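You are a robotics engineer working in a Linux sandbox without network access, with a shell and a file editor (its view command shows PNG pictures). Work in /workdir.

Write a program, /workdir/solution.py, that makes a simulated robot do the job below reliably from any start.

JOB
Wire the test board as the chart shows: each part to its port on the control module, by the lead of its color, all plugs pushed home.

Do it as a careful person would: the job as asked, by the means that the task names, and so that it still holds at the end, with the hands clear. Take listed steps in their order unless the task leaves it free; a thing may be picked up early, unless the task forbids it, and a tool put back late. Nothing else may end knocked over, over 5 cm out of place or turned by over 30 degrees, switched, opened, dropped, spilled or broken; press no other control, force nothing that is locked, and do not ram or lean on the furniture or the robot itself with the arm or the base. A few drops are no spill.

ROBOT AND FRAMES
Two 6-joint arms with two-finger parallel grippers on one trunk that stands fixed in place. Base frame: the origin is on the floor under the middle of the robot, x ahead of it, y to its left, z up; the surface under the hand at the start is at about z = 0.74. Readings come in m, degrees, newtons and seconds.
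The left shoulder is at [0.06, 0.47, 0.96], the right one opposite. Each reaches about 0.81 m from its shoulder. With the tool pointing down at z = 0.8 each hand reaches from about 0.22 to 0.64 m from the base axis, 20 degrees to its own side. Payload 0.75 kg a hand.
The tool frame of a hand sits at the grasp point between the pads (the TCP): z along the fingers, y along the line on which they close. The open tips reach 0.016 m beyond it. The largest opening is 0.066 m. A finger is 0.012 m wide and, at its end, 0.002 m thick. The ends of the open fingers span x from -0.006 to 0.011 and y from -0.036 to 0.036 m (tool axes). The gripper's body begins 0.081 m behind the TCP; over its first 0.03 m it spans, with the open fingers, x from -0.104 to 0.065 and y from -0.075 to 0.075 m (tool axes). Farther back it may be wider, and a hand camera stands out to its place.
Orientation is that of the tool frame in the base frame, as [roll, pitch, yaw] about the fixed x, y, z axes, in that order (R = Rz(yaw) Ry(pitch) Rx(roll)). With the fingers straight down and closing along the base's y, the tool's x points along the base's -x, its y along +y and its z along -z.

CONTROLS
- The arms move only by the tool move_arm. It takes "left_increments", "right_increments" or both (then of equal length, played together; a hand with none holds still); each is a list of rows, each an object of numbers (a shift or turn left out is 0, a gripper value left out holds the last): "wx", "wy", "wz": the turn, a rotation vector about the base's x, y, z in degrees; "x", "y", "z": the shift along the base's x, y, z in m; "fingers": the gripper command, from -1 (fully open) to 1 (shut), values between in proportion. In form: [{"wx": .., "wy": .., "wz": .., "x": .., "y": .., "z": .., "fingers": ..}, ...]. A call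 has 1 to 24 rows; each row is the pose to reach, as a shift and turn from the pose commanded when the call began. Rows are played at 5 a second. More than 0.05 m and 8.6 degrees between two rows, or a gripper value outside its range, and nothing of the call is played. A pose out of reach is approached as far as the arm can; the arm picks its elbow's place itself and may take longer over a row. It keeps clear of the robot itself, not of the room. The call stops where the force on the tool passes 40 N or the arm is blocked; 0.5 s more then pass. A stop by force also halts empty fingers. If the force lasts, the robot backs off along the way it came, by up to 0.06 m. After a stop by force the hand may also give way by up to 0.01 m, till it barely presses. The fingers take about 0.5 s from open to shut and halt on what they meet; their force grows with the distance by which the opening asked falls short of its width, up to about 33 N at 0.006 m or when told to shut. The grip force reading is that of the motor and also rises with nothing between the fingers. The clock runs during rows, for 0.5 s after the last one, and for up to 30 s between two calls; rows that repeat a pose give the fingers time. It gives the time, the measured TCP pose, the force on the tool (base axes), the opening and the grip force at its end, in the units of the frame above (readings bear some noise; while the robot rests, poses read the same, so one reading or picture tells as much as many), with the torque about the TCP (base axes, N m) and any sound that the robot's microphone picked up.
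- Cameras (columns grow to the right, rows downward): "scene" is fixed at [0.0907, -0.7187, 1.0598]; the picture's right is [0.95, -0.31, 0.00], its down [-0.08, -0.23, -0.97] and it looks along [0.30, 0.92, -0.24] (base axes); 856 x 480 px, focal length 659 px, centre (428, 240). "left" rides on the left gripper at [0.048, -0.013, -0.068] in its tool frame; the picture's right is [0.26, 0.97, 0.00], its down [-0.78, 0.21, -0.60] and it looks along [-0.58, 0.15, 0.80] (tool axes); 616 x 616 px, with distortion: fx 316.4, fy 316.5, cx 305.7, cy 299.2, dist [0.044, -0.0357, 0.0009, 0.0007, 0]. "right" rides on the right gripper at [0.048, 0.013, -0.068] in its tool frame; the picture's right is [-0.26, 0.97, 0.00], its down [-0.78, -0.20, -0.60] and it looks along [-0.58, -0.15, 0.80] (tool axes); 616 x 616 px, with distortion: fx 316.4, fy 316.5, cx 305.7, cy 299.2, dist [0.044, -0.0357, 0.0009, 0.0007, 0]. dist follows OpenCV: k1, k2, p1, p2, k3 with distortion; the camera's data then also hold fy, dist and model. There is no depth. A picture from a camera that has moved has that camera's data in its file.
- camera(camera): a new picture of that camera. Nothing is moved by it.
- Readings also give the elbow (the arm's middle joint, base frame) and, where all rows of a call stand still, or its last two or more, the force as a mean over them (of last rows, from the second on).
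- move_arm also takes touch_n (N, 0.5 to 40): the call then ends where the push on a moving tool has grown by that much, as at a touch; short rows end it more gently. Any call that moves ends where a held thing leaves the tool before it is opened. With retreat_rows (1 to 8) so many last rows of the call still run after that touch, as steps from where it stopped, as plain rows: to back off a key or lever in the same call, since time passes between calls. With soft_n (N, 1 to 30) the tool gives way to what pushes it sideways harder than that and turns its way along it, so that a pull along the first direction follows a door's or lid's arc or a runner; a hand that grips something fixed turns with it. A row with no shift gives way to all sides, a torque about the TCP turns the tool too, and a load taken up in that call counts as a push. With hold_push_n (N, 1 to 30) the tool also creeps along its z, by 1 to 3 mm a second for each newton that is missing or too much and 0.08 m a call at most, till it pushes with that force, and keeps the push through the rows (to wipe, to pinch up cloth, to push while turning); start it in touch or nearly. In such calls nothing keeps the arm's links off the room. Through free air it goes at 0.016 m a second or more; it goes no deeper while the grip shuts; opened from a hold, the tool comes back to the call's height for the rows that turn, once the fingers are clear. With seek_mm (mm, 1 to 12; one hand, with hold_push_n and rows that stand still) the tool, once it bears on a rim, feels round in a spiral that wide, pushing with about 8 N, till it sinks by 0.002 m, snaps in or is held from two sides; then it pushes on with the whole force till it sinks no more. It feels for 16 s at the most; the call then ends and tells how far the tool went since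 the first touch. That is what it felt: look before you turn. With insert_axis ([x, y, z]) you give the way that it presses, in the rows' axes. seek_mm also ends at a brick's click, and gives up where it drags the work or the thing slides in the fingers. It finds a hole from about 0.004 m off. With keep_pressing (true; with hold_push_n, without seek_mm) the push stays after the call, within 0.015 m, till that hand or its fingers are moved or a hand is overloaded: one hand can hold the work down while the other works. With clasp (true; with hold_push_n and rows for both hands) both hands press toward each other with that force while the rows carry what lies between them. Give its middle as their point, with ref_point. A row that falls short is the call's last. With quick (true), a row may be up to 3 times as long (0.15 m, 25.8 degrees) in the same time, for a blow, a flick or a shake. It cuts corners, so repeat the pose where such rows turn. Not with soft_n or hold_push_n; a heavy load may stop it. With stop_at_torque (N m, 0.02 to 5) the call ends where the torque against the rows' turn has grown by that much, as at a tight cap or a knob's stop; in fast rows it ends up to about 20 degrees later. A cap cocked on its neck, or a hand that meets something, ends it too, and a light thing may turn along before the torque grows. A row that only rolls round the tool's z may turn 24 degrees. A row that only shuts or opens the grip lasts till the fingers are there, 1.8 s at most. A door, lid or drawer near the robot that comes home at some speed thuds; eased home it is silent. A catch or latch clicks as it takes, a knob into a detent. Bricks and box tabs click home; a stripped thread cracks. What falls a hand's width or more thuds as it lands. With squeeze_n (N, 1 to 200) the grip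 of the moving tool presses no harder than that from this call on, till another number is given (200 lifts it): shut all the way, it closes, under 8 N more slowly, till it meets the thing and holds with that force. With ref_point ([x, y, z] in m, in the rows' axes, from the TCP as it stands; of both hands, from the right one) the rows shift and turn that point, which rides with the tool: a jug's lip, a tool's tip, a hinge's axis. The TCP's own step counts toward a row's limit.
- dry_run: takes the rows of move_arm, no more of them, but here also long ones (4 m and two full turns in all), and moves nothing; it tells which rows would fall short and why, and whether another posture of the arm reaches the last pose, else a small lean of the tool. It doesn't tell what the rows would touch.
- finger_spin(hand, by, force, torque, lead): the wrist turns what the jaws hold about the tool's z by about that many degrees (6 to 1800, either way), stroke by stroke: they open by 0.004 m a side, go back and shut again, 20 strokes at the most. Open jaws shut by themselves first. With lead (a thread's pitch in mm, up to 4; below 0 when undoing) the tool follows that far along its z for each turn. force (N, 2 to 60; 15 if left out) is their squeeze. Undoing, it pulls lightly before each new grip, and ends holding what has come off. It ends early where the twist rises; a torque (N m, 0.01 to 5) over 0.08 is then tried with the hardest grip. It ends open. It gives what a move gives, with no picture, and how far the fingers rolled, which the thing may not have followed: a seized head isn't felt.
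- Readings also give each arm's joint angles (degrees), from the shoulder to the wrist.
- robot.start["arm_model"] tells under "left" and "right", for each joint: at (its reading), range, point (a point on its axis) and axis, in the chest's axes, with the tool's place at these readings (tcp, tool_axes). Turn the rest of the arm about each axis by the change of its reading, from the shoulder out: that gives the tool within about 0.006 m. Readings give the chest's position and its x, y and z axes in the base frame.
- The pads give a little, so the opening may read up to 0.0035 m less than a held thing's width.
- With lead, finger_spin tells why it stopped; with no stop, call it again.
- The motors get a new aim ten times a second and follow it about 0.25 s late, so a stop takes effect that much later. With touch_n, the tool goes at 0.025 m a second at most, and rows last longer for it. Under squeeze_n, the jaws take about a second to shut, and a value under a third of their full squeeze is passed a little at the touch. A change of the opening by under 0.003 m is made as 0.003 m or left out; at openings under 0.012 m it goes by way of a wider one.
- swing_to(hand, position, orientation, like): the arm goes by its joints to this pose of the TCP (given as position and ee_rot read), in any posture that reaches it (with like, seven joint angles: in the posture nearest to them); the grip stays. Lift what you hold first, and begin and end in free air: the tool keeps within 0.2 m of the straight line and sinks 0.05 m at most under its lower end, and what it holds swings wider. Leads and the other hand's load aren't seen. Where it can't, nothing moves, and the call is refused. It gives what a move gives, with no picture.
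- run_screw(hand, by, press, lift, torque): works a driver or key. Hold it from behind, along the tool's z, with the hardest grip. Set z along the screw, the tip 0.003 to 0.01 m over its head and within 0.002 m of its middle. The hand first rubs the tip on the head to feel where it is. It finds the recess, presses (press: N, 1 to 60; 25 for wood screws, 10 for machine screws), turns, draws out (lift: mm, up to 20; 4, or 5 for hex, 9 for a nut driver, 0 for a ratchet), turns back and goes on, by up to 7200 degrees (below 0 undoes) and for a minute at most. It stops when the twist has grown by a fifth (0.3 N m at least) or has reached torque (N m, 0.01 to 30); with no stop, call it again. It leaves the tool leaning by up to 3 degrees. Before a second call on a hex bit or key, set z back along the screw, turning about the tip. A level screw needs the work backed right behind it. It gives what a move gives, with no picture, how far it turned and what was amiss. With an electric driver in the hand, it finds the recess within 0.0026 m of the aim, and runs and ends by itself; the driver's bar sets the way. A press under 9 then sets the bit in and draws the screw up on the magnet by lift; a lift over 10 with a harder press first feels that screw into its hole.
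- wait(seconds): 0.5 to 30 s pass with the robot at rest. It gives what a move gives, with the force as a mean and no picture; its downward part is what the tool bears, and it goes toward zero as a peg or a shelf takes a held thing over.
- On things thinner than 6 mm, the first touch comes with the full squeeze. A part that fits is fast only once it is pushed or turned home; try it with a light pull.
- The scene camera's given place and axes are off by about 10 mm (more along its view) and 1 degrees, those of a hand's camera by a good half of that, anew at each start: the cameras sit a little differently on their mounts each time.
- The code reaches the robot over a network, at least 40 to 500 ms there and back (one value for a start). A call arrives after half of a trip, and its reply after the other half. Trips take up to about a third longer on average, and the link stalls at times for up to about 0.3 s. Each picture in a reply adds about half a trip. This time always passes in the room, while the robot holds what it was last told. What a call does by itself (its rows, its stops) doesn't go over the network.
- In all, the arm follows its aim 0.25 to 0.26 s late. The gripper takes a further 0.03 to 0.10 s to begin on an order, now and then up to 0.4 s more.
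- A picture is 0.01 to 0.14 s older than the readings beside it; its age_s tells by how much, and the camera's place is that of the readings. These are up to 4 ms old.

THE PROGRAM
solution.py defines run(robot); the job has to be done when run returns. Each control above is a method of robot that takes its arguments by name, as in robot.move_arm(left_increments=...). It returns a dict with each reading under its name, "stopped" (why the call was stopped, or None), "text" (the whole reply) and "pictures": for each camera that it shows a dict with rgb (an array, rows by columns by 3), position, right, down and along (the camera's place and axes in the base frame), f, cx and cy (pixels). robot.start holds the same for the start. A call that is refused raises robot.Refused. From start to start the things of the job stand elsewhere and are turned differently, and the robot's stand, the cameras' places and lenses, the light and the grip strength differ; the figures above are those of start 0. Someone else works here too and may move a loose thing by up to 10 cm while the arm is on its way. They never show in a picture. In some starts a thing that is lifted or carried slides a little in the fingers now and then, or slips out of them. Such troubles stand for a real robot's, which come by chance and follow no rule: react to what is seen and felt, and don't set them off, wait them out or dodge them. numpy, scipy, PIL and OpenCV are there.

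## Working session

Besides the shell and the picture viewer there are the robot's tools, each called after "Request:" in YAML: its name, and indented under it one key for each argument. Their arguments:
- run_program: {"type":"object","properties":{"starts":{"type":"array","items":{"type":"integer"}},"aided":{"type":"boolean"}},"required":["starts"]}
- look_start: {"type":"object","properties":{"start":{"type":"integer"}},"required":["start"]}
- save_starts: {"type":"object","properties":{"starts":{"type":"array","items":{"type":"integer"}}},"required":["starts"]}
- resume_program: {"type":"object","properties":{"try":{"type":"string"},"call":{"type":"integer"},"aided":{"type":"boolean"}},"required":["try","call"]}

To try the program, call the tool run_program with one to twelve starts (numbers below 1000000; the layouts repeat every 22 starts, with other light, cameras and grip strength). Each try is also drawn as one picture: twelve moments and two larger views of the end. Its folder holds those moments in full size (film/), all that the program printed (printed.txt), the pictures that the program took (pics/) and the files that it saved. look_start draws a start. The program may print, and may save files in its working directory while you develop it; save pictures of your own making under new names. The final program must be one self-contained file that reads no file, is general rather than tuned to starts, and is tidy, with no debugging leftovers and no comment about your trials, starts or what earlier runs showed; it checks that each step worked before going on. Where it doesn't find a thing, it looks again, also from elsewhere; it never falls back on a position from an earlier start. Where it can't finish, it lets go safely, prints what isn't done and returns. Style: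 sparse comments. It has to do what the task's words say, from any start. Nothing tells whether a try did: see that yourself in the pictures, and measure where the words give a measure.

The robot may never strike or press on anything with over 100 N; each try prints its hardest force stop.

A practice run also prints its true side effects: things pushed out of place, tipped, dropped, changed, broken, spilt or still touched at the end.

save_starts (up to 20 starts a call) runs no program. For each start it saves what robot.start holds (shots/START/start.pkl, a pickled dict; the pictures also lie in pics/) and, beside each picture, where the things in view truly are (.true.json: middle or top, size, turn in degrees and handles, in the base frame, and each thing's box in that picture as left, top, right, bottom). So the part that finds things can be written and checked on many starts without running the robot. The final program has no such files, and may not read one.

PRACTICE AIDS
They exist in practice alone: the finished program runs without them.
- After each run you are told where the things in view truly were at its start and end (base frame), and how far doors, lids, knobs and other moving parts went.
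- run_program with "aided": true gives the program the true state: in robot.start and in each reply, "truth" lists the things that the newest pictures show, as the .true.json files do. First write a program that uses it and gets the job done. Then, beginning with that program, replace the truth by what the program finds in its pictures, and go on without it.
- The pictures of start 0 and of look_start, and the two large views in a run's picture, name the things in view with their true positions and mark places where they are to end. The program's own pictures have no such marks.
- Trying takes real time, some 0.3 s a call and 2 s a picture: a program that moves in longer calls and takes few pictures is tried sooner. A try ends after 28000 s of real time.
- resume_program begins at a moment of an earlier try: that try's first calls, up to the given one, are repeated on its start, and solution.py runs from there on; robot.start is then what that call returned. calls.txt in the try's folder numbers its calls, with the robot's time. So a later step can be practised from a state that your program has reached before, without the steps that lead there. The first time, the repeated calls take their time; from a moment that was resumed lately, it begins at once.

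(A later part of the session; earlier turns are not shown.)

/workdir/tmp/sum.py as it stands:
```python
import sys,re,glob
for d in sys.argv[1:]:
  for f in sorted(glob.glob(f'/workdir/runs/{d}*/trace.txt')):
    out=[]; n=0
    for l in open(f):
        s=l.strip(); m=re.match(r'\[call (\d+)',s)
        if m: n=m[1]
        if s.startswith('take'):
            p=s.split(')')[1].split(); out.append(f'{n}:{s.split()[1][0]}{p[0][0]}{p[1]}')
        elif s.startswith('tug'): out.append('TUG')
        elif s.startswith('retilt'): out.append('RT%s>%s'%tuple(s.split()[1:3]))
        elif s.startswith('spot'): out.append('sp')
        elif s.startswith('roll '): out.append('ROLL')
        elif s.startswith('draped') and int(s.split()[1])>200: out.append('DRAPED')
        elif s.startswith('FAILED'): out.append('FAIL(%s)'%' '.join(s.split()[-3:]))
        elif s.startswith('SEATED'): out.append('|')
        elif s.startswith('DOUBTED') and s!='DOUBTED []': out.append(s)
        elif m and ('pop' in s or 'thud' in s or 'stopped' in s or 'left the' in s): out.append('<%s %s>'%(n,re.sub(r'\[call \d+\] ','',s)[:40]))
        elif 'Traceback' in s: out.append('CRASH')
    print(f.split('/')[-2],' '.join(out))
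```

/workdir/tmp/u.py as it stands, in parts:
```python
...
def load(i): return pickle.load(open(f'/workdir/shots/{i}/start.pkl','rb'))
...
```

Request:
run_program:
  starts: [110,111,112,113,114,115,116,117,118,119,120,121]

```text
start 110: the program ran to its end; ended at 890 s after 408 calls; force stops 1, the hardest at 50 N; side effects: none; picture: runs/031_start110/film.png
truly, at the start (base frame, m): yellow lead middle [0.215, 0.031, 0.743]; yellow plug middle [0.212, 0.237, 0.748], turned 1.0 degrees; yellow plug middle [0.217, -0.175, 0.748], turned -179.0 degrees; red lead middle [0.318, 0.19, 0.743]; red plug middle [0.332, 0.396, 0.748], turned -3.0 degrees; red plug middle [0.308, -0.015, 0.748], turned 176.0 degrees; white lead middle [0.384, 0.036, 0.743]; white plug middle [0.42, 0.238, 0.748], turned -19.0 degrees; white plug middle [0.388, -0.168, 0.748], turned -176.0 degrees; blue lead middle [0.349, 0.033, 0.743]; blue plug middle [0.373, 0.237, 0.748], turned 0.0 degrees; blue plug middle [0.33, -0.172, 0.748], turned 179.0 degrees; green lead middle [0.407, 0.114, 0.743]; green plug middle [0.386, 0.319, 0.748], turned 6.0 degrees; green plug middle [0.428, -0.091, 0.748], turned -174.0 degrees; scaled impeller middle [0.495, 0.5, 0.752], turned -70.0 degrees
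truly, at the end (base frame, m): yellow lead middle [0.382, 0.001, 0.762]; yellow plug middle [0.491, 0.04, 0.78], turned -91.0 degrees; yellow plug middle [0.491, -0.025, 0.78], turned -89.0 degrees; red lead middle [0.396, 0.235, 0.76]; red plug middle [0.49, 0.345, 0.78], turned -89.0 degrees; red plug middle [0.491, 0.12, 0.78], turned -90.0 degrees; white lead middle [0.401, -0.037, 0.76]; white plug middle [0.491, 0.08, 0.78], turned -90.0 degrees; white plug middle [0.491, -0.155, 0.78], turned -91.0 degrees; blue lead middle [0.382, 0.238, 0.761]; blue plug middle [0.491, 0.265, 0.78], turned -91.0 degrees; blue plug middle [0.491, 0.2, 0.78], turned -90.0 degrees; green lead middle [0.408, 0.025, 0.759]; green plug middle [0.491, 0.16, 0.78], turned -90.0 degrees; green plug middle [0.491, -0.09, 0.78], turned -91.0 degrees; pump housing middle [0.496, 0.645, 0.851], turned -90.0 degrees
All ten plugs are home.
FAILED yellow door switch the fingers did not close on the right thing

start 111: the program ran to its end; ended at 877 s after 436 calls; force stops 2, the hardest at 41 N; side effects: none; picture: runs/031_start111/film.png
truly, at the start (base frame, m): yellow lead middle [0.324, 0.208, 0.743]; yellow plug middle [0.344, 0.413, 0.748], turned -4.0 degrees; yellow plug middle [0.29, 0.005, 0.748], turned 168.0 degrees; red lead middle [0.309, 0.049, 0.745]; red plug middle [0.291, 0.254, 0.748], turned 12.0 degrees; red plug middle [0.302, -0.157, 0.748], turned 176.0 degrees; white lead middle [0.433, 0.205, 0.743]; white plug middle [0.485, 0.403, 0.748], turned -14.0 degrees; white plug middle [0.412, 0.004, 0.748], turned -176.0 degrees; blue lead middle [0.379, 0.054, 0.743]; blue plug middle [0.406, 0.258, 0.748], turned -6.0 degrees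; blue plug middle [0.359, -0.151, 0.748], turned 173.0 degrees; green lead middle [0.429, 0.139, 0.745]; green plug middle [0.413, 0.345, 0.748], turned 1.0 degrees; green plug middle [0.454, -0.065, 0.748], turned -174.0 degrees
truly, at the end (base frame, m): yellow lead middle [0.431, 0.004, 0.762]; yellow plug middle [0.541, 0.041, 0.78], turned -91.0 degrees; yellow plug middle [0.541, -0.025, 0.78], turned -89.0 degrees; red lead middle [0.444, 0.235, 0.765]; red plug middle [0.541, 0.345, 0.78], turned -89.0 degrees; red plug middle [0.54, 0.12, 0.779], turned -90.0 degrees; white lead middle [0.448, -0.033, 0.758]; white plug middle [0.541, 0.08, 0.78], turned -91.0 degrees; white plug middle [0.541, -0.155, 0.78], turned -89.0 degrees; blue lead middle [0.432, 0.236, 0.76]; blue plug middle [0.541, 0.265, 0.78], turned -91.0 degrees; blue plug middle [0.541, 0.2, 0.78], turned -90.0 degrees; green lead middle [0.455, 0.019, 0.763]; green plug middle [0.54, 0.159, 0.78], turned -87.0 degrees; green plug middle [0.54, -0.089, 0.78], turned -93.0 degrees; thumb nut middle [0.56, 0.591, 0.864], turned -90.0 degrees
All ten plugs are home.
FAILED white sensor the lead or the hand caught on something

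start 112: the program ran to its end; ended at 794 s after 381 calls; force stops 0; side effects: none; picture: runs/031_start112/film.png
truly, at the start (base frame, m): yellow lead middle [0.248, 0.015, 0.743]; yellow plug middle [0.232, 0.22, 0.748], turned 5.0 degrees; yellow plug middle [0.267, -0.19, 0.748], turned -172.0 degrees; red lead middle [0.296, 0.124, 0.743]; red plug middle [0.346, 0.324, 0.748], turned -10.0 degrees; red plug middle [0.272, -0.079, 0.748], turned -176.0 degrees; white lead middle [0.321, 0.119, 0.745]; white plug middle [0.28, 0.321, 0.748], turned 10.0 degrees; white plug middle [0.338, -0.085, 0.748], turned 177.0 degrees; blue lead middle [0.362, -0.017, 0.743]; blue plug middle [0.396, 0.186, 0.748], turned -10.0 degrees; blue plug middle [0.324, -0.219, 0.748], turned 168.0 degrees; green lead middle [0.427, 0.076, 0.743]; green plug middle [0.412, 0.282, 0.748], turned 4.0 degrees; green plug middle [0.441, -0.129, 0.748], turned -176.0 degrees
truly, at the end (base frame, m): yellow lead middle [0.382, -0.049, 0.76]; yellow plug middle [0.49, -0.01, 0.779], turned -91.0 degrees; yellow plug middle [0.491, -0.075, 0.78], turned -90.0 degrees; red lead middle [0.394, 0.186, 0.766]; red plug middle [0.491, 0.295, 0.78], turned -90.0 degrees; red plug middle [0.491, 0.07, 0.78], turned -90.0 degrees; white lead middle [0.398, -0.092, 0.76]; white plug middle [0.491, 0.03, 0.78], turned -90.0 degrees; white plug middle [0.491, -0.205, 0.78], turned -91.0 degrees; blue lead middle [0.382, 0.183, 0.76]; blue plug middle [0.491, 0.215, 0.78], turned -91.0 degrees; blue plug middle [0.491, 0.15, 0.78], turned -89.0 degrees; green lead middle [0.402, -0.014, 0.759]; green plug middle [0.491, 0.11, 0.78], turned -90.0 degrees; green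 plug middle [0.491, -0.14, 0.78], turned -91.0 degrees; thumb nut middle [0.51, 0.541, 0.864], turned -90.0 degrees
All ten plugs are home.
FAILED blue port 1 the fingers did not get down

start 113: the program ran to its end; ended at 743 s after 406 calls; force stops 0; side effects: none; picture: runs/031_start113/film.png
truly, at the start (base frame, m): yellow lead middle [0.243, -0.018, 0.743]; yellow plug middle [0.246, 0.188, 0.748], turned -1.0 degrees; yellow plug middle [0.24, -0.224, 0.748], turned 179.0 degrees; red lead middle [0.287, 0.132, 0.743]; red plug middle [0.269, 0.337, 0.748], turned 5.0 degrees; red plug middle [0.304, -0.073, 0.748], turned -175.0 degrees; white lead middle [0.322, -0.032, 0.743]; white plug middle [0.306, 0.173, 0.748], turned 5.0 degrees; white plug middle [0.338, -0.237, 0.748], turned -175.0 degrees; blue lead middle [0.356, 0.042, 0.743]; blue plug middle [0.343, 0.247, 0.748], turned 3.0 degrees; blue plug middle [0.37, -0.164, 0.748], turned -176.0 degrees; green lead middle [0.375, -0.021, 0.743]; green plug middle [0.358, 0.184, 0.748], turned 4.0 degrees; green plug middle [0.392, -0.226, 0.748], turned -175.0 degrees; scaled impeller middle [0.495, 0.4, 0.752], turned -70.0 degrees
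truly, at the end (base frame, m): yellow lead middle [0.382, -0.1, 0.761]; yellow plug middle [0.491, -0.06, 0.78], turned -90.0 degrees; yellow plug middle [0.49, -0.125, 0.78], turned -89.0 degrees; red lead middle [0.394, 0.135, 0.766]; red plug middle [0.491, 0.245, 0.78], turned -88.0 degrees; red plug middle [0.491, 0.02, 0.78], turned -90.0 degrees; white lead middle [0.398, -0.14, 0.76]; white plug middle [0.491, -0.02, 0.78], turned -90.0 degrees; white plug middle [0.491, -0.255, 0.78], turned -92.0 degrees; blue lead middle [0.382, 0.133, 0.76]; blue plug middle [0.491, 0.165, 0.78], turned -90.0 degrees; blue plug middle [0.491, 0.1, 0.78], turned -89.0 degrees; green lead middle [0.402, -0.067, 0.759]; green plug middle [0.491, 0.06, 0.78], turned -90.0 degrees; green plug middle [0.491, -0.19, 0.78], turned -91.0 degrees; pump housing middle [0.496, 0.545, 0.851], turned -90.0 degrees
All ten plugs are home.

start 114: the program ran to its end; ended at 964 s after 440 calls; force stops 0; side effects: none; picture: runs/031_start114/film.png
truly, at the start (base frame, m): yellow lead middle [0.237, 0.12, 0.743]; yellow plug middle [0.227, 0.325, 0.748], turned 4.0 degrees; yellow plug middle [0.235, -0.087, 0.748], turned 177.0 degrees; red lead middle [0.26, 0.019, 0.743]; red plug middle [0.267, 0.225, 0.748], turned -1.0 degrees; red plug middle [0.251, -0.186, 0.748], turned 178.0 degrees; white lead middle [0.301, 0.097, 0.743]; white plug middle [0.266, 0.3, 0.748], turned 13.0 degrees; white plug middle [0.334, -0.107, 0.748], turned -170.0 degrees; blue lead middle [0.346, -0.006, 0.743]; blue plug middle [0.346, 0.2, 0.748], turned 0.0 degrees; blue plug middle [0.346, -0.212, 0.748], turned 180.0 degrees; green lead middle [0.423, -0.023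, 0.743]; green plug middle [0.411, 0.183, 0.748], turned 3.0 degrees; green plug middle [0.434, -0.228, 0.748], turned -177.0 degrees; scaled impeller middle [0.495, 0.45, 0.752], turned -70.0 degrees
truly, at the end (base frame, m): yellow lead middle [0.382, -0.051, 0.76]; yellow plug middle [0.491, -0.01, 0.78], turned -89.0 degrees; yellow plug middle [0.491, -0.075, 0.78], turned -88.0 degrees; red lead middle [0.394, 0.185, 0.765]; red plug middle [0.491, 0.295, 0.78], turned -89.0 degrees; red plug middle [0.491, 0.07, 0.78], turned -90.0 degrees; white lead middle [0.398, -0.09, 0.76]; white plug middle [0.491, 0.03, 0.78], turned -90.0 degrees; white plug middle [0.491, -0.205, 0.78], turned -91.0 degrees; blue lead middle [0.382, 0.191, 0.759]; blue plug middle [0.491, 0.215, 0.78], turned -91.0 degrees; blue plug middle [0.491, 0.15, 0.78], turned -90.0 degrees; green lead middle [0.402, -0.018, 0.759]; green plug middle [0.491, 0.11, 0.78], turned -89.0 degrees; green plug middle [0.491, -0.14, 0.78], turned -91.0 degrees; thumb nut middle [0.51, 0.541, 0.864], turned -90.0 degrees
All ten plugs are home.

start 115: the program ran to its end; ended at 709 s after 361 calls; force stops 0; side effects: none; picture: runs/031_start115/film.png
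truly, at the start (base frame, m): yellow lead middle [0.217, 0.1, 0.743]; yellow plug middle [0.223, 0.306, 0.748], turned -2.0 degrees; yellow plug middle [0.212, -0.106, 0.748], turned 178.0 degrees; red lead middle [0.368, 0.285, 0.743]; red plug middle [0.396, 0.489, 0.748], turned -7.0 degrees; red plug middle [0.349, 0.08, 0.748], turned 174.0 degrees; white lead middle [0.295, 0.137, 0.743]; white plug middle [0.313, 0.342, 0.748], turned -5.0 degrees; white plug middle [0.277, -0.068, 0.748], turned 175.0 degrees; blue lead middle [0.403, 0.089, 0.743]; blue plug middle [0.384, 0.293, 0.748], turned 2.0 degrees; blue plug middle [0.424, -0.116, 0.748], turned -174.0 degrees; green lead middle [0.391, 0.086, 0.744]; green plug middle [0.428, 0.285, 0.748], turned 0.0 degrees; green plug middle [0.349, -0.113, 0.748], turned 176.0 degrees; thumb nut middle [0.51, 0.641, 0.864], turned -90.0 degrees
truly, at the end (base frame, m): yellow lead middle [0.382, 0.052, 0.761]; yellow plug middle [0.491, 0.09, 0.78], turned -90.0 degrees; yellow plug middle [0.491, 0.025, 0.78], turned -89.0 degrees; red lead middle [0.397, 0.272, 0.759]; red plug middle [0.49, 0.395, 0.78], turned -88.0 degrees; red plug middle [0.491, 0.17, 0.78], turned -90.0 degrees; white lead middle [0.398, 0.01, 0.759]; white plug middle [0.491, 0.13, 0.78], turned -90.0 degrees; white plug middle [0.491, -0.105, 0.78], turned -91.0 degrees; blue lead middle [0.4, 0.252, 0.764]; blue plug middle [0.491, 0.315, 0.78], turned -90.0 degrees; blue plug middle [0.491, 0.25, 0.78], turned -89.0 degrees; green lead middle [0.403, 0.086, 0.758]; green plug middle [0.491, 0.21, 0.78], turned -90.0 degrees; green plug middle [0.491, -0.04, 0.78], turned -92.0 degrees; thumb nut middle [0.51, 0.641, 0.864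], turned -90.0 degrees
All ten plugs are home.

start 116: the program ran to its end; ended at 674 s after 365 calls; force stops 0; side effects: none; picture: runs/031_start116/film.png
truly, at the start (base frame, m): yellow lead middle [0.286, 0.003, 0.743]; yellow plug middle [0.27, 0.208, 0.748], turned 4.0 degrees; yellow plug middle [0.302, -0.202, 0.748], turned -176.0 degrees; red lead middle [0.382, 0.154, 0.743]; red plug middle [0.412, 0.358, 0.748], turned -8.0 degrees; red plug middle [0.353, -0.05, 0.748], turned 172.0 degrees; white lead middle [0.387, 0.03, 0.743]; white plug middle [0.408, 0.235, 0.748], turned -8.0 degrees; white plug middle [0.373, -0.175, 0.748], turned 177.0 degrees; blue lead middle [0.427, 0.06, 0.743]; blue plug middle [0.427, 0.266, 0.748], turned 0.0 degrees; blue plug middle [0.427, -0.146, 0.748], turned -180.0 degrees; green lead middle [0.474, 0.019, 0.743]; green plug middle [0.472, 0.225, 0.748], turned 0.0 degrees; green plug middle [0.475, -0.187, 0.748], turned -180.0 degrees
truly, at the end (base frame, m): yellow lead middle [0.432, -0.052, 0.76]; yellow plug middle [0.54, -0.011, 0.78], turned -87.0 degrees; yellow plug middle [0.541, -0.075, 0.78], turned -90.0 degrees; red lead middle [0.446, 0.185, 0.759]; red plug middle [0.541, 0.295, 0.779], turned -90.0 degrees; red plug middle [0.541, 0.07, 0.78], turned -90.0 degrees; white lead middle [0.448, -0.09, 0.759]; white plug middle [0.541, 0.03, 0.78], turned -91.0 degrees; white plug middle [0.541, -0.205, 0.78], turned -91.0 degrees; blue lead middle [0.432, 0.172, 0.76]; blue plug middle [0.541, 0.215, 0.78], turned -90.0 degrees; blue plug middle [0.541, 0.149, 0.78], turned -88.0 degrees; green lead middle [0.452, -0.017, 0.758]; green plug middle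 [0.541, 0.11, 0.78], turned -89.0 degrees; green plug middle [0.541, -0.14, 0.78], turned -91.0 degrees; thumb nut middle [0.56, 0.541, 0.864], turned -90.0 degrees
All ten plugs are home.

start 117: the program ran to its end; ended at 935 s after 439 calls; force stops 0; side effects: none; picture: runs/031_start117/film.png
truly, at the start (base frame, m): yellow lead middle [0.34, 0.228, 0.743]; yellow plug middle [0.37, 0.431, 0.748], turned -7.0 degrees; yellow plug middle [0.305, 0.024, 0.748], turned 172.0 degrees; red lead middle [0.339, 0.067, 0.744]; red plug middle [0.292, 0.267, 0.748], turned 12.0 degrees; red plug middle [0.353, -0.134, 0.748], turned 171.0 degrees; white lead middle [0.371, 0.123, 0.745]; white plug middle [0.376, 0.322, 0.748], turned 14.0 degrees; white plug middle [0.323, -0.075, 0.748], turned 169.0 degrees; blue lead middle [0.415, 0.166, 0.743]; blue plug middle [0.43, 0.372, 0.748], turned -4.0 degrees; blue plug middle [0.4, -0.039, 0.748], turned 176.0 degrees; green lead middle [0.46, 0.077, 0.743]; green plug middle [0.466, 0.283, 0.748], turned -2.0 degrees; green plug middle [0.454, -0.129, 0.748], turned 178.0 degrees; scaled impeller middle [0.545, 0.55, 0.752], turned -70.0 degrees
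truly, at the end (base frame, m): yellow lead middle [0.432, 0.053, 0.761]; yellow plug middle [0.541, 0.09, 0.78], turned -90.0 degrees; yellow plug middle [0.541, 0.025, 0.78], turned -90.0 degrees; red lead middle [0.444, 0.285, 0.766]; red plug middle [0.541, 0.395, 0.78], turned -89.0 degrees; red plug middle [0.541, 0.17, 0.78], turned -90.0 degrees; white lead middle [0.448, 0.01, 0.76]; white plug middle [0.541, 0.13, 0.78], turned -90.0 degrees; white plug middle [0.541, -0.105, 0.78], turned -91.0 degrees; blue lead middle [0.432, 0.281, 0.76]; blue plug middle [0.541, 0.315, 0.78], turned -92.0 degrees; blue plug middle [0.541, 0.25, 0.78], turned -90.0 degrees; green lead middle [0.452, 0.083, 0.759]; green plug middle [0.541, 0.21, 0.78], turned -90.0 degrees; green plug middle [0.541, -0.04, 0.78], turned -91.0 degrees; scaled impeller middle [0.545, 0.55, 0.752], turned -70.0 degrees
All ten plugs are home.

start 118: the program ran to its end; ended at 867 s after 393 calls; force stops 0; side effects: none; picture: runs/031_start118/film.png
truly, at the start (base frame, m): yellow lead middle [0.277, 0.068, 0.743]; yellow plug middle [0.262, 0.274, 0.748], turned 4.0 degrees; yellow plug middle [0.292, -0.137, 0.748], turned -176.0 degrees; red lead middle [0.404, 0.159, 0.743]; red plug middle [0.412, 0.364, 0.748], turned -2.0 degrees; red plug middle [0.396, -0.047, 0.748], turned 178.0 degrees; white lead middle [0.361, 0.021, 0.743]; white plug middle [0.37, 0.226, 0.748], turned -2.0 degrees; white plug middle [0.352, -0.185, 0.748], turned 178.0 degrees; blue lead middle [0.492, 0.1, 0.743]; blue plug middle [0.494, 0.306, 0.748], turned 0.0 degrees; blue plug middle [0.491, -0.106, 0.748], turned 180.0 degrees; green lead middle [0.462,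 -0.001, 0.743]; green plug middle [0.458, 0.205, 0.748], turned 1.0 degrees; green plug middle [0.467, -0.207, 0.748], turned -179.0 degrees
truly, at the end (base frame, m): yellow lead middle [0.432, -0.053, 0.76]; yellow plug middle [0.54, -0.011, 0.78], turned -87.0 degrees; yellow plug middle [0.541, -0.075, 0.78], turned -89.0 degrees; red lead middle [0.446, 0.184, 0.76]; red plug middle [0.541, 0.295, 0.78], turned -89.0 degrees; red plug middle [0.541, 0.07, 0.78], turned -90.0 degrees; white lead middle [0.448, -0.094, 0.76]; white plug middle [0.541, 0.03, 0.78], turned -90.0 degrees; white plug middle [0.541, -0.204, 0.78], turned -92.0 degrees; blue lead middle [0.467, 0.145, 0.763]; blue plug middle [0.541, 0.215, 0.78], turned -89.0 degrees; blue plug middle [0.541, 0.15, 0.781], turned -91.0 degrees; green lead middle [0.452, -0.017, 0.758]; green plug middle [0.541, 0.11, 0.78], turned -89.0 degrees; green plug middle [0.541, -0.139, 0.78], turned -92.0 degrees; thumb nut middle [0.56, 0.541, 0.864], turned -90.0 degrees
All ten plugs are home.

start 119: the program ran to its end; ended at 1108 s after 515 calls; force stops 3, the hardest at 43 N; side effects: none; picture: runs/031_start119/film.png
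truly, at the start (base frame, m): yellow lead middle [0.248, 0.178, 0.744]; yellow plug middle [0.245, 0.384, 0.748], turned 0.0 degrees; yellow plug middle [0.245, -0.028, 0.748], turned 177.0 degrees; red lead middle [0.251, 0.103, 0.743]; red plug middle [0.283, 0.307, 0.748], turned -9.0 degrees; red plug middle [0.221, -0.101, 0.748], turned 174.0 degrees; white lead middle [0.357, 0.214, 0.743]; white plug middle [0.359, 0.42, 0.748], turned -1.0 degrees; white plug middle [0.354, 0.008, 0.748], turned 179.0 degrees; blue lead middle [0.374, 0.066, 0.743]; blue plug middle [0.388, 0.272, 0.748], turned -4.0 degrees; blue plug middle [0.361, -0.14, 0.748], turned 176.0 degrees; green lead middle [0.426, 0.177, 0.743]; green plug middle [0.437, 0.383, 0.748], turned -3.0 degrees; green plug middle [0.416, -0.029, 0.748], turned 177.0 degrees; scaled impeller middle [0.495, 0.55, 0.752], turned -70.0 degrees
truly, at the end (base frame, m): yellow lead middle [0.441, 0.115, 0.779]; yellow plug middle [0.491, 0.09, 0.78], turned 89.0 degrees; yellow plug middle [0.49, 0.026, 0.78], turned -93.0 degrees; red lead middle [0.403, 0.26, 0.769]; red plug middle [0.49, 0.394, 0.78], turned -87.0 degrees; red plug middle [0.49, 0.17, 0.78], turned -88.0 degrees; white lead middle [0.398, 0.01, 0.758]; white plug middle [0.491, 0.13, 0.78], turned -89.0 degrees; white plug middle [0.491, -0.105, 0.78], turned -91.0 degrees; blue lead middle [0.384, 0.279, 0.76]; blue plug middle [0.491, 0.315, 0.78], turned -90.0 degrees; blue plug middle [0.491, 0.25, 0.78], turned -89.0 degrees; green lead middle [0.403, 0.081, 0.758]; green plug middle [0.491, 0.21, 0.78], turned -90.0 degrees; green plug middle [0.491, -0.04, 0.78], turned -91.0 degrees; scaled impeller middle [0.495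, 0.55, 0.752], turned -70.0 degrees
All ten plugs are home.
FAILED yellow door switch the plug did not go home

start 120: the program ran to its end; ended at 927 s after 463 calls; force stops 0; side effects: none; picture: runs/031_start120/film.png
truly, at the start (base frame, m): yellow lead middle [0.289, 0.075, 0.744]; yellow plug middle [0.248, 0.275, 0.748], turned 17.0 degrees; yellow plug middle [0.354, -0.116, 0.748], turned -151.0 degrees; red lead middle [0.259, -0.036, 0.743]; red plug middle [0.267, 0.17, 0.748], turned -5.0 degrees; red plug middle [0.251, -0.241, 0.748], turned 178.0 degrees; white lead middle [0.321, -0.015, 0.743]; white plug middle [0.306, 0.188, 0.748], turned 11.0 degrees; white plug middle [0.319, -0.22, 0.748], turned -177.0 degrees; blue lead middle [0.353, 0.051, 0.743]; blue plug middle [0.308, 0.252, 0.748], turned 18.0 degrees; blue plug middle [0.394, -0.151, 0.748], turned -168.0 degrees; green lead middle [0.42, -0.061, 0.743]; green plug middle [0.411, 0.145, 0.748], turned 2.0 degrees; green plug middle [0.429, -0.267, 0.748], turned -178.0 degrees; thumb nut middle [0.51, 0.491, 0.864], turned -90.0 degrees
truly, at the end (base frame, m): yellow lead middle [0.382, -0.099, 0.762]; yellow plug middle [0.491, -0.06, 0.781], turned -90.0 degrees; yellow plug middle [0.49, -0.125, 0.78], turned -89.0 degrees; red lead middle [0.396, 0.135, 0.759]; red plug middle [0.491, 0.245, 0.78], turned -90.0 degrees; red plug middle [0.491, 0.02, 0.779], turned -90.0 degrees; white lead middle [0.399, -0.141, 0.759]; white plug middle [0.491, -0.02, 0.78], turned -90.0 degrees; blue lead middle [0.441, 0.099, 0.764]; blue plug middle [0.491, 0.165, 0.78], turned -90.0 degrees; blue plug middle [0.491, 0.1, 0.78], turned -90.0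 degrees; green lead middle [0.406, -0.055, 0.758]; green plug middle [0.491, 0.06, 0.78], turned -90.0 degrees; green plug middle [0.491, -0.19, 0.78], turned -91.0 degrees; thumb nut middle [0.51, 0.491, 0.864], turned -90.0 degrees
All ten plugs are home.

start 121: the program ran to its end; ended at 681 s after 373 calls; force stops 0; side effects: none; picture: runs/031_start121/film.png
truly, at the start (base frame, m): yellow lead middle [0.248, 0.047, 0.743]; yellow plug middle [0.234, 0.253, 0.748], turned 4.0 degrees; yellow plug middle [0.261, -0.159, 0.748], turned -176.0 degrees; red lead middle [0.305, 0.201, 0.743]; red plug middle [0.316, 0.407, 0.748], turned -3.0 degrees; red plug middle [0.294, -0.005, 0.748], turned 177.0 degrees; white lead middle [0.326, 0.059, 0.743]; white plug middle [0.339, 0.264, 0.748], turned -4.0 degrees; white plug middle [0.312, -0.147, 0.748], turned 176.0 degrees; blue lead middle [0.381, 0.165, 0.743]; blue plug middle [0.379, 0.371, 0.748], turned 1.0 degrees; blue plug middle [0.383, -0.041, 0.748], turned -179.0 degrees; green lead middle [0.427, 0.184, 0.743]; green plug middle [0.42, 0.39, 0.748], turned 2.0 degrees; green plug middle [0.435, -0.022, 0.748], turned -178.0 degrees; thumb nut middle [0.51, 0.591, 0.864], turned -90.0 degrees
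truly, at the end (base frame, m): yellow lead middle [0.382, 0.001, 0.761]; yellow plug middle [0.491, 0.04, 0.78], turned -90.0 degrees; yellow plug middle [0.491, -0.025, 0.78], turned -89.0 degrees; red lead middle [0.394, 0.235, 0.764]; red plug middle [0.49, 0.345, 0.78], turned -89.0 degrees; red plug middle [0.491, 0.12, 0.78], turned -90.0 degrees; white lead middle [0.397, -0.04, 0.761]; white plug middle [0.491, 0.08, 0.78], turned -89.0 degrees; white plug middle [0.491, -0.154, 0.78], turned -91.0 degrees; blue lead middle [0.393, 0.204, 0.76]; blue plug middle [0.491, 0.265, 0.78], turned -90.0 degrees; blue plug middle [0.491, 0.2, 0.78], turned -89.0 degrees; green lead middle [0.404, 0.045, 0.762]; green plug middle [0.491, 0.16, 0.78], turned -91.0 degrees; green plug middle [0.491, -0.09, 0.78], turned -91.0 degrees; thumb nut middle [0.51, 0.591, 0.864], turned -90.0 degrees
All ten plugs are home.
```

```bash
cd /workdir && python3 tmp/sum.py 031 | cut -c1-700; grep -E "check |DOUBTED" runs/031_start120/trace.txt runs/031_start119/trace.txt | cut -c1-160; ls runs/031_start120/film
```

```text
031_start110 48:gr10 | 74:gl20 TUG 87:gl20 | 113:bl20 | 139:bl20 | 166:wr20 | 193:wl20 TUG 206:wl20 | 231:rl20 | 257:rl20 | 283:yN{} TUG <300 stopped in row 1 (right hand): the force> FAIL(the right thing) 305:yN{} TUG 316:yr40 | 342:yN{} TUG 353:yl-5 sp RT-5>25 |
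031_start111 46:gr-5 sp RT-6>25 | 83:gl20 sp RT40>20 | 135:bl20 | 160:bl20 | 186:wl15 sp <196 stopped in row 6 (left hand): the arm wa> 201:wr20 DRAPED DRAPED DRAPED <218 stopped in row 8 (right hand): the force> FAIL(caught on something) sp <219 stopped in row 3 (right hand): the force> <220 heard: thud> 223:wr40 TUG 235:wr40 | 263:wl30 TUG 275:wl30 | 300:rl20 | 325:rl15 | 352:yr-10 sp RT-11>40 | 391:yl40 |
031_start112 46:gr15 | 72:gl20 | 97:bl20 | 123:bl35 FAIL(not get down) 135:bl40 | 161:wr20 | 186:wl30 sp RT30>40 | 220:rl20 | 245:rl20 | 271:yr-5 sp RT-7>20 | 307:yN{} TUG 318:yl0 sp 333:yr30 |
031_start113 40:gr20 | 67:gl20 sp RT9>20 | 100:bl20 | 126:br20 sp 141:bl20 | 168:wr20 | 204:wr40 sp RT30>40 | 242:rl20 | 268:rl40 | 302:yN{} TUG 313:yr-10 sp RT-12>20 | 348:yN{} TUG 359:yr20 |
031_start114 48:gr20 | 75:gl20 | 122:bl20 DRAPED DRAPED | 154:bl40 TUG 168:bl35 | 195:wr20 | 221:wl30 | 246:rl10 | 271:rl20 | 298:yN{} TUG 311:yl20 sp 329:yl20 sp 347:yr-20 sp RT-21>20 | 383:yN{} TUG 393:yr35 |
031_start115 46:gr25 | 72:gl20 | 97:bl20 | 121:bl20 TUG 133:bl20 | 158:wr20 | 184:wl20 | 209:rl20 | 240:rl20 | 266:yN{} TUG 278:yl40 | 306:yN{} TUG 317:yl20 |
031_start116 46:gr15 | 72:gl20 | 97:bl20 | 123:br15 sp 139:bl20 | 165:wr20 | 191:wl20 sp RT-11>40 | 225:rl20 | 251:rl35 | 276:yr35 | 302:yl10 sp 317:yr40 |
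031_start117 46:gr10 sp RT10>40 64:gr40 | 90:gl20 | 116:bl20 | 212:bl20 | 238:wr20 | 271:wl20 | 296:rl20 | 322:rl15 | 347:yl40 sp RT32>40 | 393:yl35 |
031_start118 46:gr20 | 73:gl25 | 99:bl20 | 125:br-10 sp 140:bl20 | 173:wr20 | 200:wl20 sp RT20>40 | 236:rl20 | 262:rl40 | 288:yr30 | 314:yl20 sp 330:yr40 |
031_start119 42:gr-10 sp RT-10>35 | 76:gl20 | 102:bl20 | 127:bl20 sp RT13>20 | 165:wr-10 sp RT-15>20 | 203:wl20 | 228:rl20 | 256:rl20 TUG 269:rl20 | 338:yl15 TUG 352:yl15 sp ROLL 367:yl25 TUG <376 stopped in row 8 (left hand): the force > 380:yl25 <415 stopped in row 9 (left hand): the arm wa> <416 stopped in row 8 (left hand): the arm wa> <417 stopped in row 8 (left hand): the arm wa> <418 stopped in row 5 (left hand): the force > FAIL(not go home) sp <420 stopped in row 4 (left hand): the force > 434:yl40 <452 stopped in row 5 (left hand): the force > <455 stopped in row 6 (left hand): the arm wa> | 465:yl20 |
031_start120 46:gr20 | 72:gl20 | 97:bl20 | 123:br20 TUG 135:br20 sp 150:bl25 TUG 163:bl20 sp 181:bl15 sp RT15>20 | 222:wr20 | 248:wr40 | 274:rl-20 TUG 287:rl20 | 313:rl40 <335 heard: snap | stopped in row 8 (left han> | 342:yr15 | 368:yl5 sp 385:yr20 | <424 stopped in row 8 (left hand): the arm wa> <425 stopped in row 8 (left hand): the arm wa> <426 stopped in row 8 (left hand): the arm wa> <427 stopped in row 8 (left hand): the arm wa> DOUBTED ['port 3']
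031_start121 40:gr-15 sp RT-15>20 | 75:gl20 | 100:bl20 | 126:bl20 TUG 140:bl20 | 168:wr20 | 194:wl20 | 219:rl20 | 245:rl20 | 271:yN{} TUG 282:yr-5 sp RT-6>40 | 317:yN{} TUG 328:yl30 |
runs/031_start120/trace.txt:  check heater (1.0, 102, array([-0.2,  0.5, -0.2,  0.7,  0.1, -0.1]))
runs/031_start120/trace.txt:  check inlet valve (0.87, 89, array([ 0.5,  1.9,  0.8, -0.3,  0.6, -0.2]))
runs/031_start120/trace.txt:  check port 1 (0.9, 92, array([-0.5,  2.1, -0.2, -0.1,  0.2, -0. ]))
runs/031_start120/trace.txt:  check port 2 (0.84, 86, array([-0. , -0.1,  0.3,  0.1,  0.1, -0.1]))
runs/031_start120/trace.txt:  check port 3 (0.99, 100, array([-0. , -1.2, -1.2, -1.3,  0.1,  0.3]))
runs/031_start120/trace.txt:  check port 4 (1.0, 101, array([0.9, 2.4, 0.8, 0.1, 0.5, 0.5]))
runs/031_start120/trace.txt:  check port 5 (0.85, 87, array([ 0.6,  1.7,  0.2,  0.7,  0.4, -0.2]))
runs/031_start120/trace.txt:  check door switch (0.98, 100, array([ 0.1,  0.9,  1.3,  0.3,  0.3, -0.3]))
runs/031_start120/trace.txt:  check wash motor (0.98, 100, array([ 0.1,  0.6, -0.5,  0.5,  0.5, -0.2]))
runs/031_start120/trace.txt:  check sensor (0.73, 74, array([ 0.3,  1.4,  0.3,  0.5,  0.2, -0.2]))
runs/031_start120/trace.txt:DOUBTED ['port 3']
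runs/031_start120/trace.txt:  check heater (1.0, 102, array([ 0.2,  0.6, -0.1,  0.7,  0.1, -0.1]))
runs/031_start120/trace.txt:  check inlet valve (0.84, 86, array([ 0.4,  1.8,  0.7, -0.4,  0.6, -0.1]))
runs/031_start120/trace.txt:  check port 1 (0.85, 87, array([-0.5,  2. , -0.1, -0.1,  0.3, -0. ]))
runs/031_start120/trace.txt:  check port 2 (0.85, 87, array([-0.2,  0.2,  0.1, -0.1, -0. , -0. ]))
runs/031_start120/trace.txt:  check port 3 (1.0, 101, array([-0.3, -1.2, -0.6, -0.2, -0. ,  0.1]))
runs/031_start120/trace.txt:  check port 4 (0.99, 100, array([0.8, 2.2, 0.7, 0.6, 0.4, 0.3]))
runs/031_start120/trace.txt:  check port 5 (0.87, 89, array([ 0.5,  1.7,  0.2,  0.7,  0.4, -0.2]))
runs/031_start120/trace.txt:  check door switch (0.96, 98, array([-0. ,  0.7,  1.2,  0.4,  0.2, -0.4]))
runs/031_start120/trace.txt:  check wash motor (0.96, 98, array([-0.5,  0.8, -0.7,  0.4,  0.4, -0.2]))
runs/031_start120/trace.txt:  check sensor (0.76, 78, array([ 0.3,  1.7,  0.4,  0.5,  0.4, -0.1]))
runs/031_start120/trace.txt:DOUBTED []
runs/031_start119/trace.txt:  check heater (1.0, 103, array([-0.1,  0.3,  2.7,  0.5, -0.3, -0.4]))
runs/031_start119/trace.txt:  check inlet valve (0.9, 92, array([ 0.4,  1.3,  0.1, -0.2,  0.4, -0.3]))
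runs/031_start119/trace.txt:  check port 1 (0.89, 91, array([-0.1,  0.5,  1.1, -0.4,  0. , -0.1]))
runs/031_start119/trace.txt:  check port 2 (0.88, 90, array([-0.2, -0.1,  0.3,  0. ,  0. , -0.2]))
runs/031_start119/trace.txt:  check port 3 (1.0, 102, array([-0.2, -0.5,  1.8, -0.3,  0. , -0.2]))
runs/031_start119/trace.txt:  check port 4 (0.84, 86, array([-0.3, -0.4,  1. , -0.8,  0.1,  0.3]))
runs/031_start119/trace.txt:  check port 5 (0.9, 92, array([-0.2, -0.4, -0.8,  0.3,  0.4, -0.1]))
runs/031_start119/trace.txt:  check door switch (0.87, 88, array([-0. , -0.4, -3.2,  0.2,  0.4, -0.1]))
runs/031_start119/trace.txt:  check wash motor (0.99, 100, array([-0.2, -0.5, -1.3,  0.9,  0.1, -0.2]))
runs/031_start119/trace.txt:  check sensor (0.89, 91, array([ 0.3,  0.4, -0.7,  0.2,  0.1, -0.1]))
runs/031_start119/trace.txt:DOUBTED []
00_0s.png
01_41s.png
02_69s.png
03_110s.png
04_161s.png
05_206s.png
06_301s.png
07_384s.png
08_537s.png
09_749s.png
10_834s.png
11_927s.png
```

View /workdir/runs/031_start120/film.png

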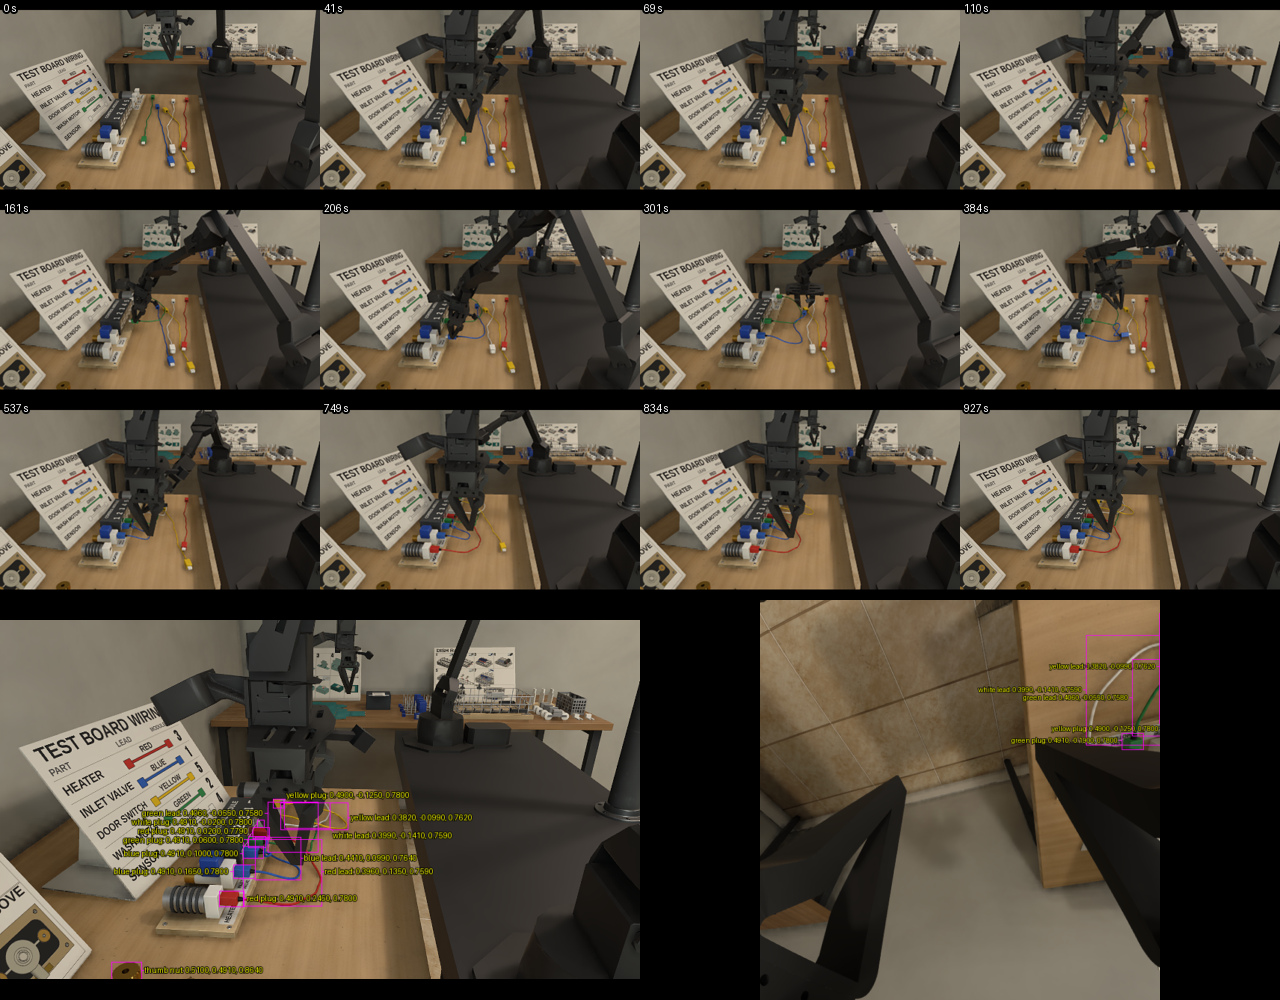

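```bash
cd /workdir && grep -B1 -E "check (sensor|port 5|port 3)" runs/031_start120/trace.txt runs/031_start119/trace.txt | grep pic; python3 - <<'E'
import pickle,cv2,numpy as np,re
def pics(run):
    L=pickle.load(open(f'runs/{run}/log.pkl','rb')); return [e['pic'] for n,k,e in L if n=='camera']
ims=[]
for run,idx in (('031_start120',(-1,-4,-6)),('031_start119',(-4,-3,-5))):
    P=pics(run)
    for i in idx:
        im=cv2.imdecode(P[i]['png'],1)[...,::-1]; im=np.clip(im[0:400,80:530]*1.2,0,255).astype(np.uint8).copy()
        cv2.putText(im,f'{run[9:]}/{i}',(5,20),0,.6,(0,0,255),2); ims.append(im)
cv2.imwrite('tmp/v.png',np.vstack([np.hstack(ims[:3]),np.hstack(ims[3:])]))
E
```

```text
runs/031_start120/trace.txt-      [call 419 pic 109 left]
runs/031_start120/trace.txt-      [call 434 pic 111 right]
runs/031_start120/trace.txt-      [call 440 pic 114 right]
runs/031_start120/trace.txt-      [call 451 pic 119 left]
runs/031_start120/trace.txt-      [call 456 pic 121 right]
runs/031_start120/trace.txt-      [call 462 pic 124 right]
runs/031_start119/trace.txt-      [call 503 pic 130 left]
runs/031_start119/trace.txt-      [call 507 pic 132 left]
runs/031_start119/trace.txt-      [call 514 pic 135 right]
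```

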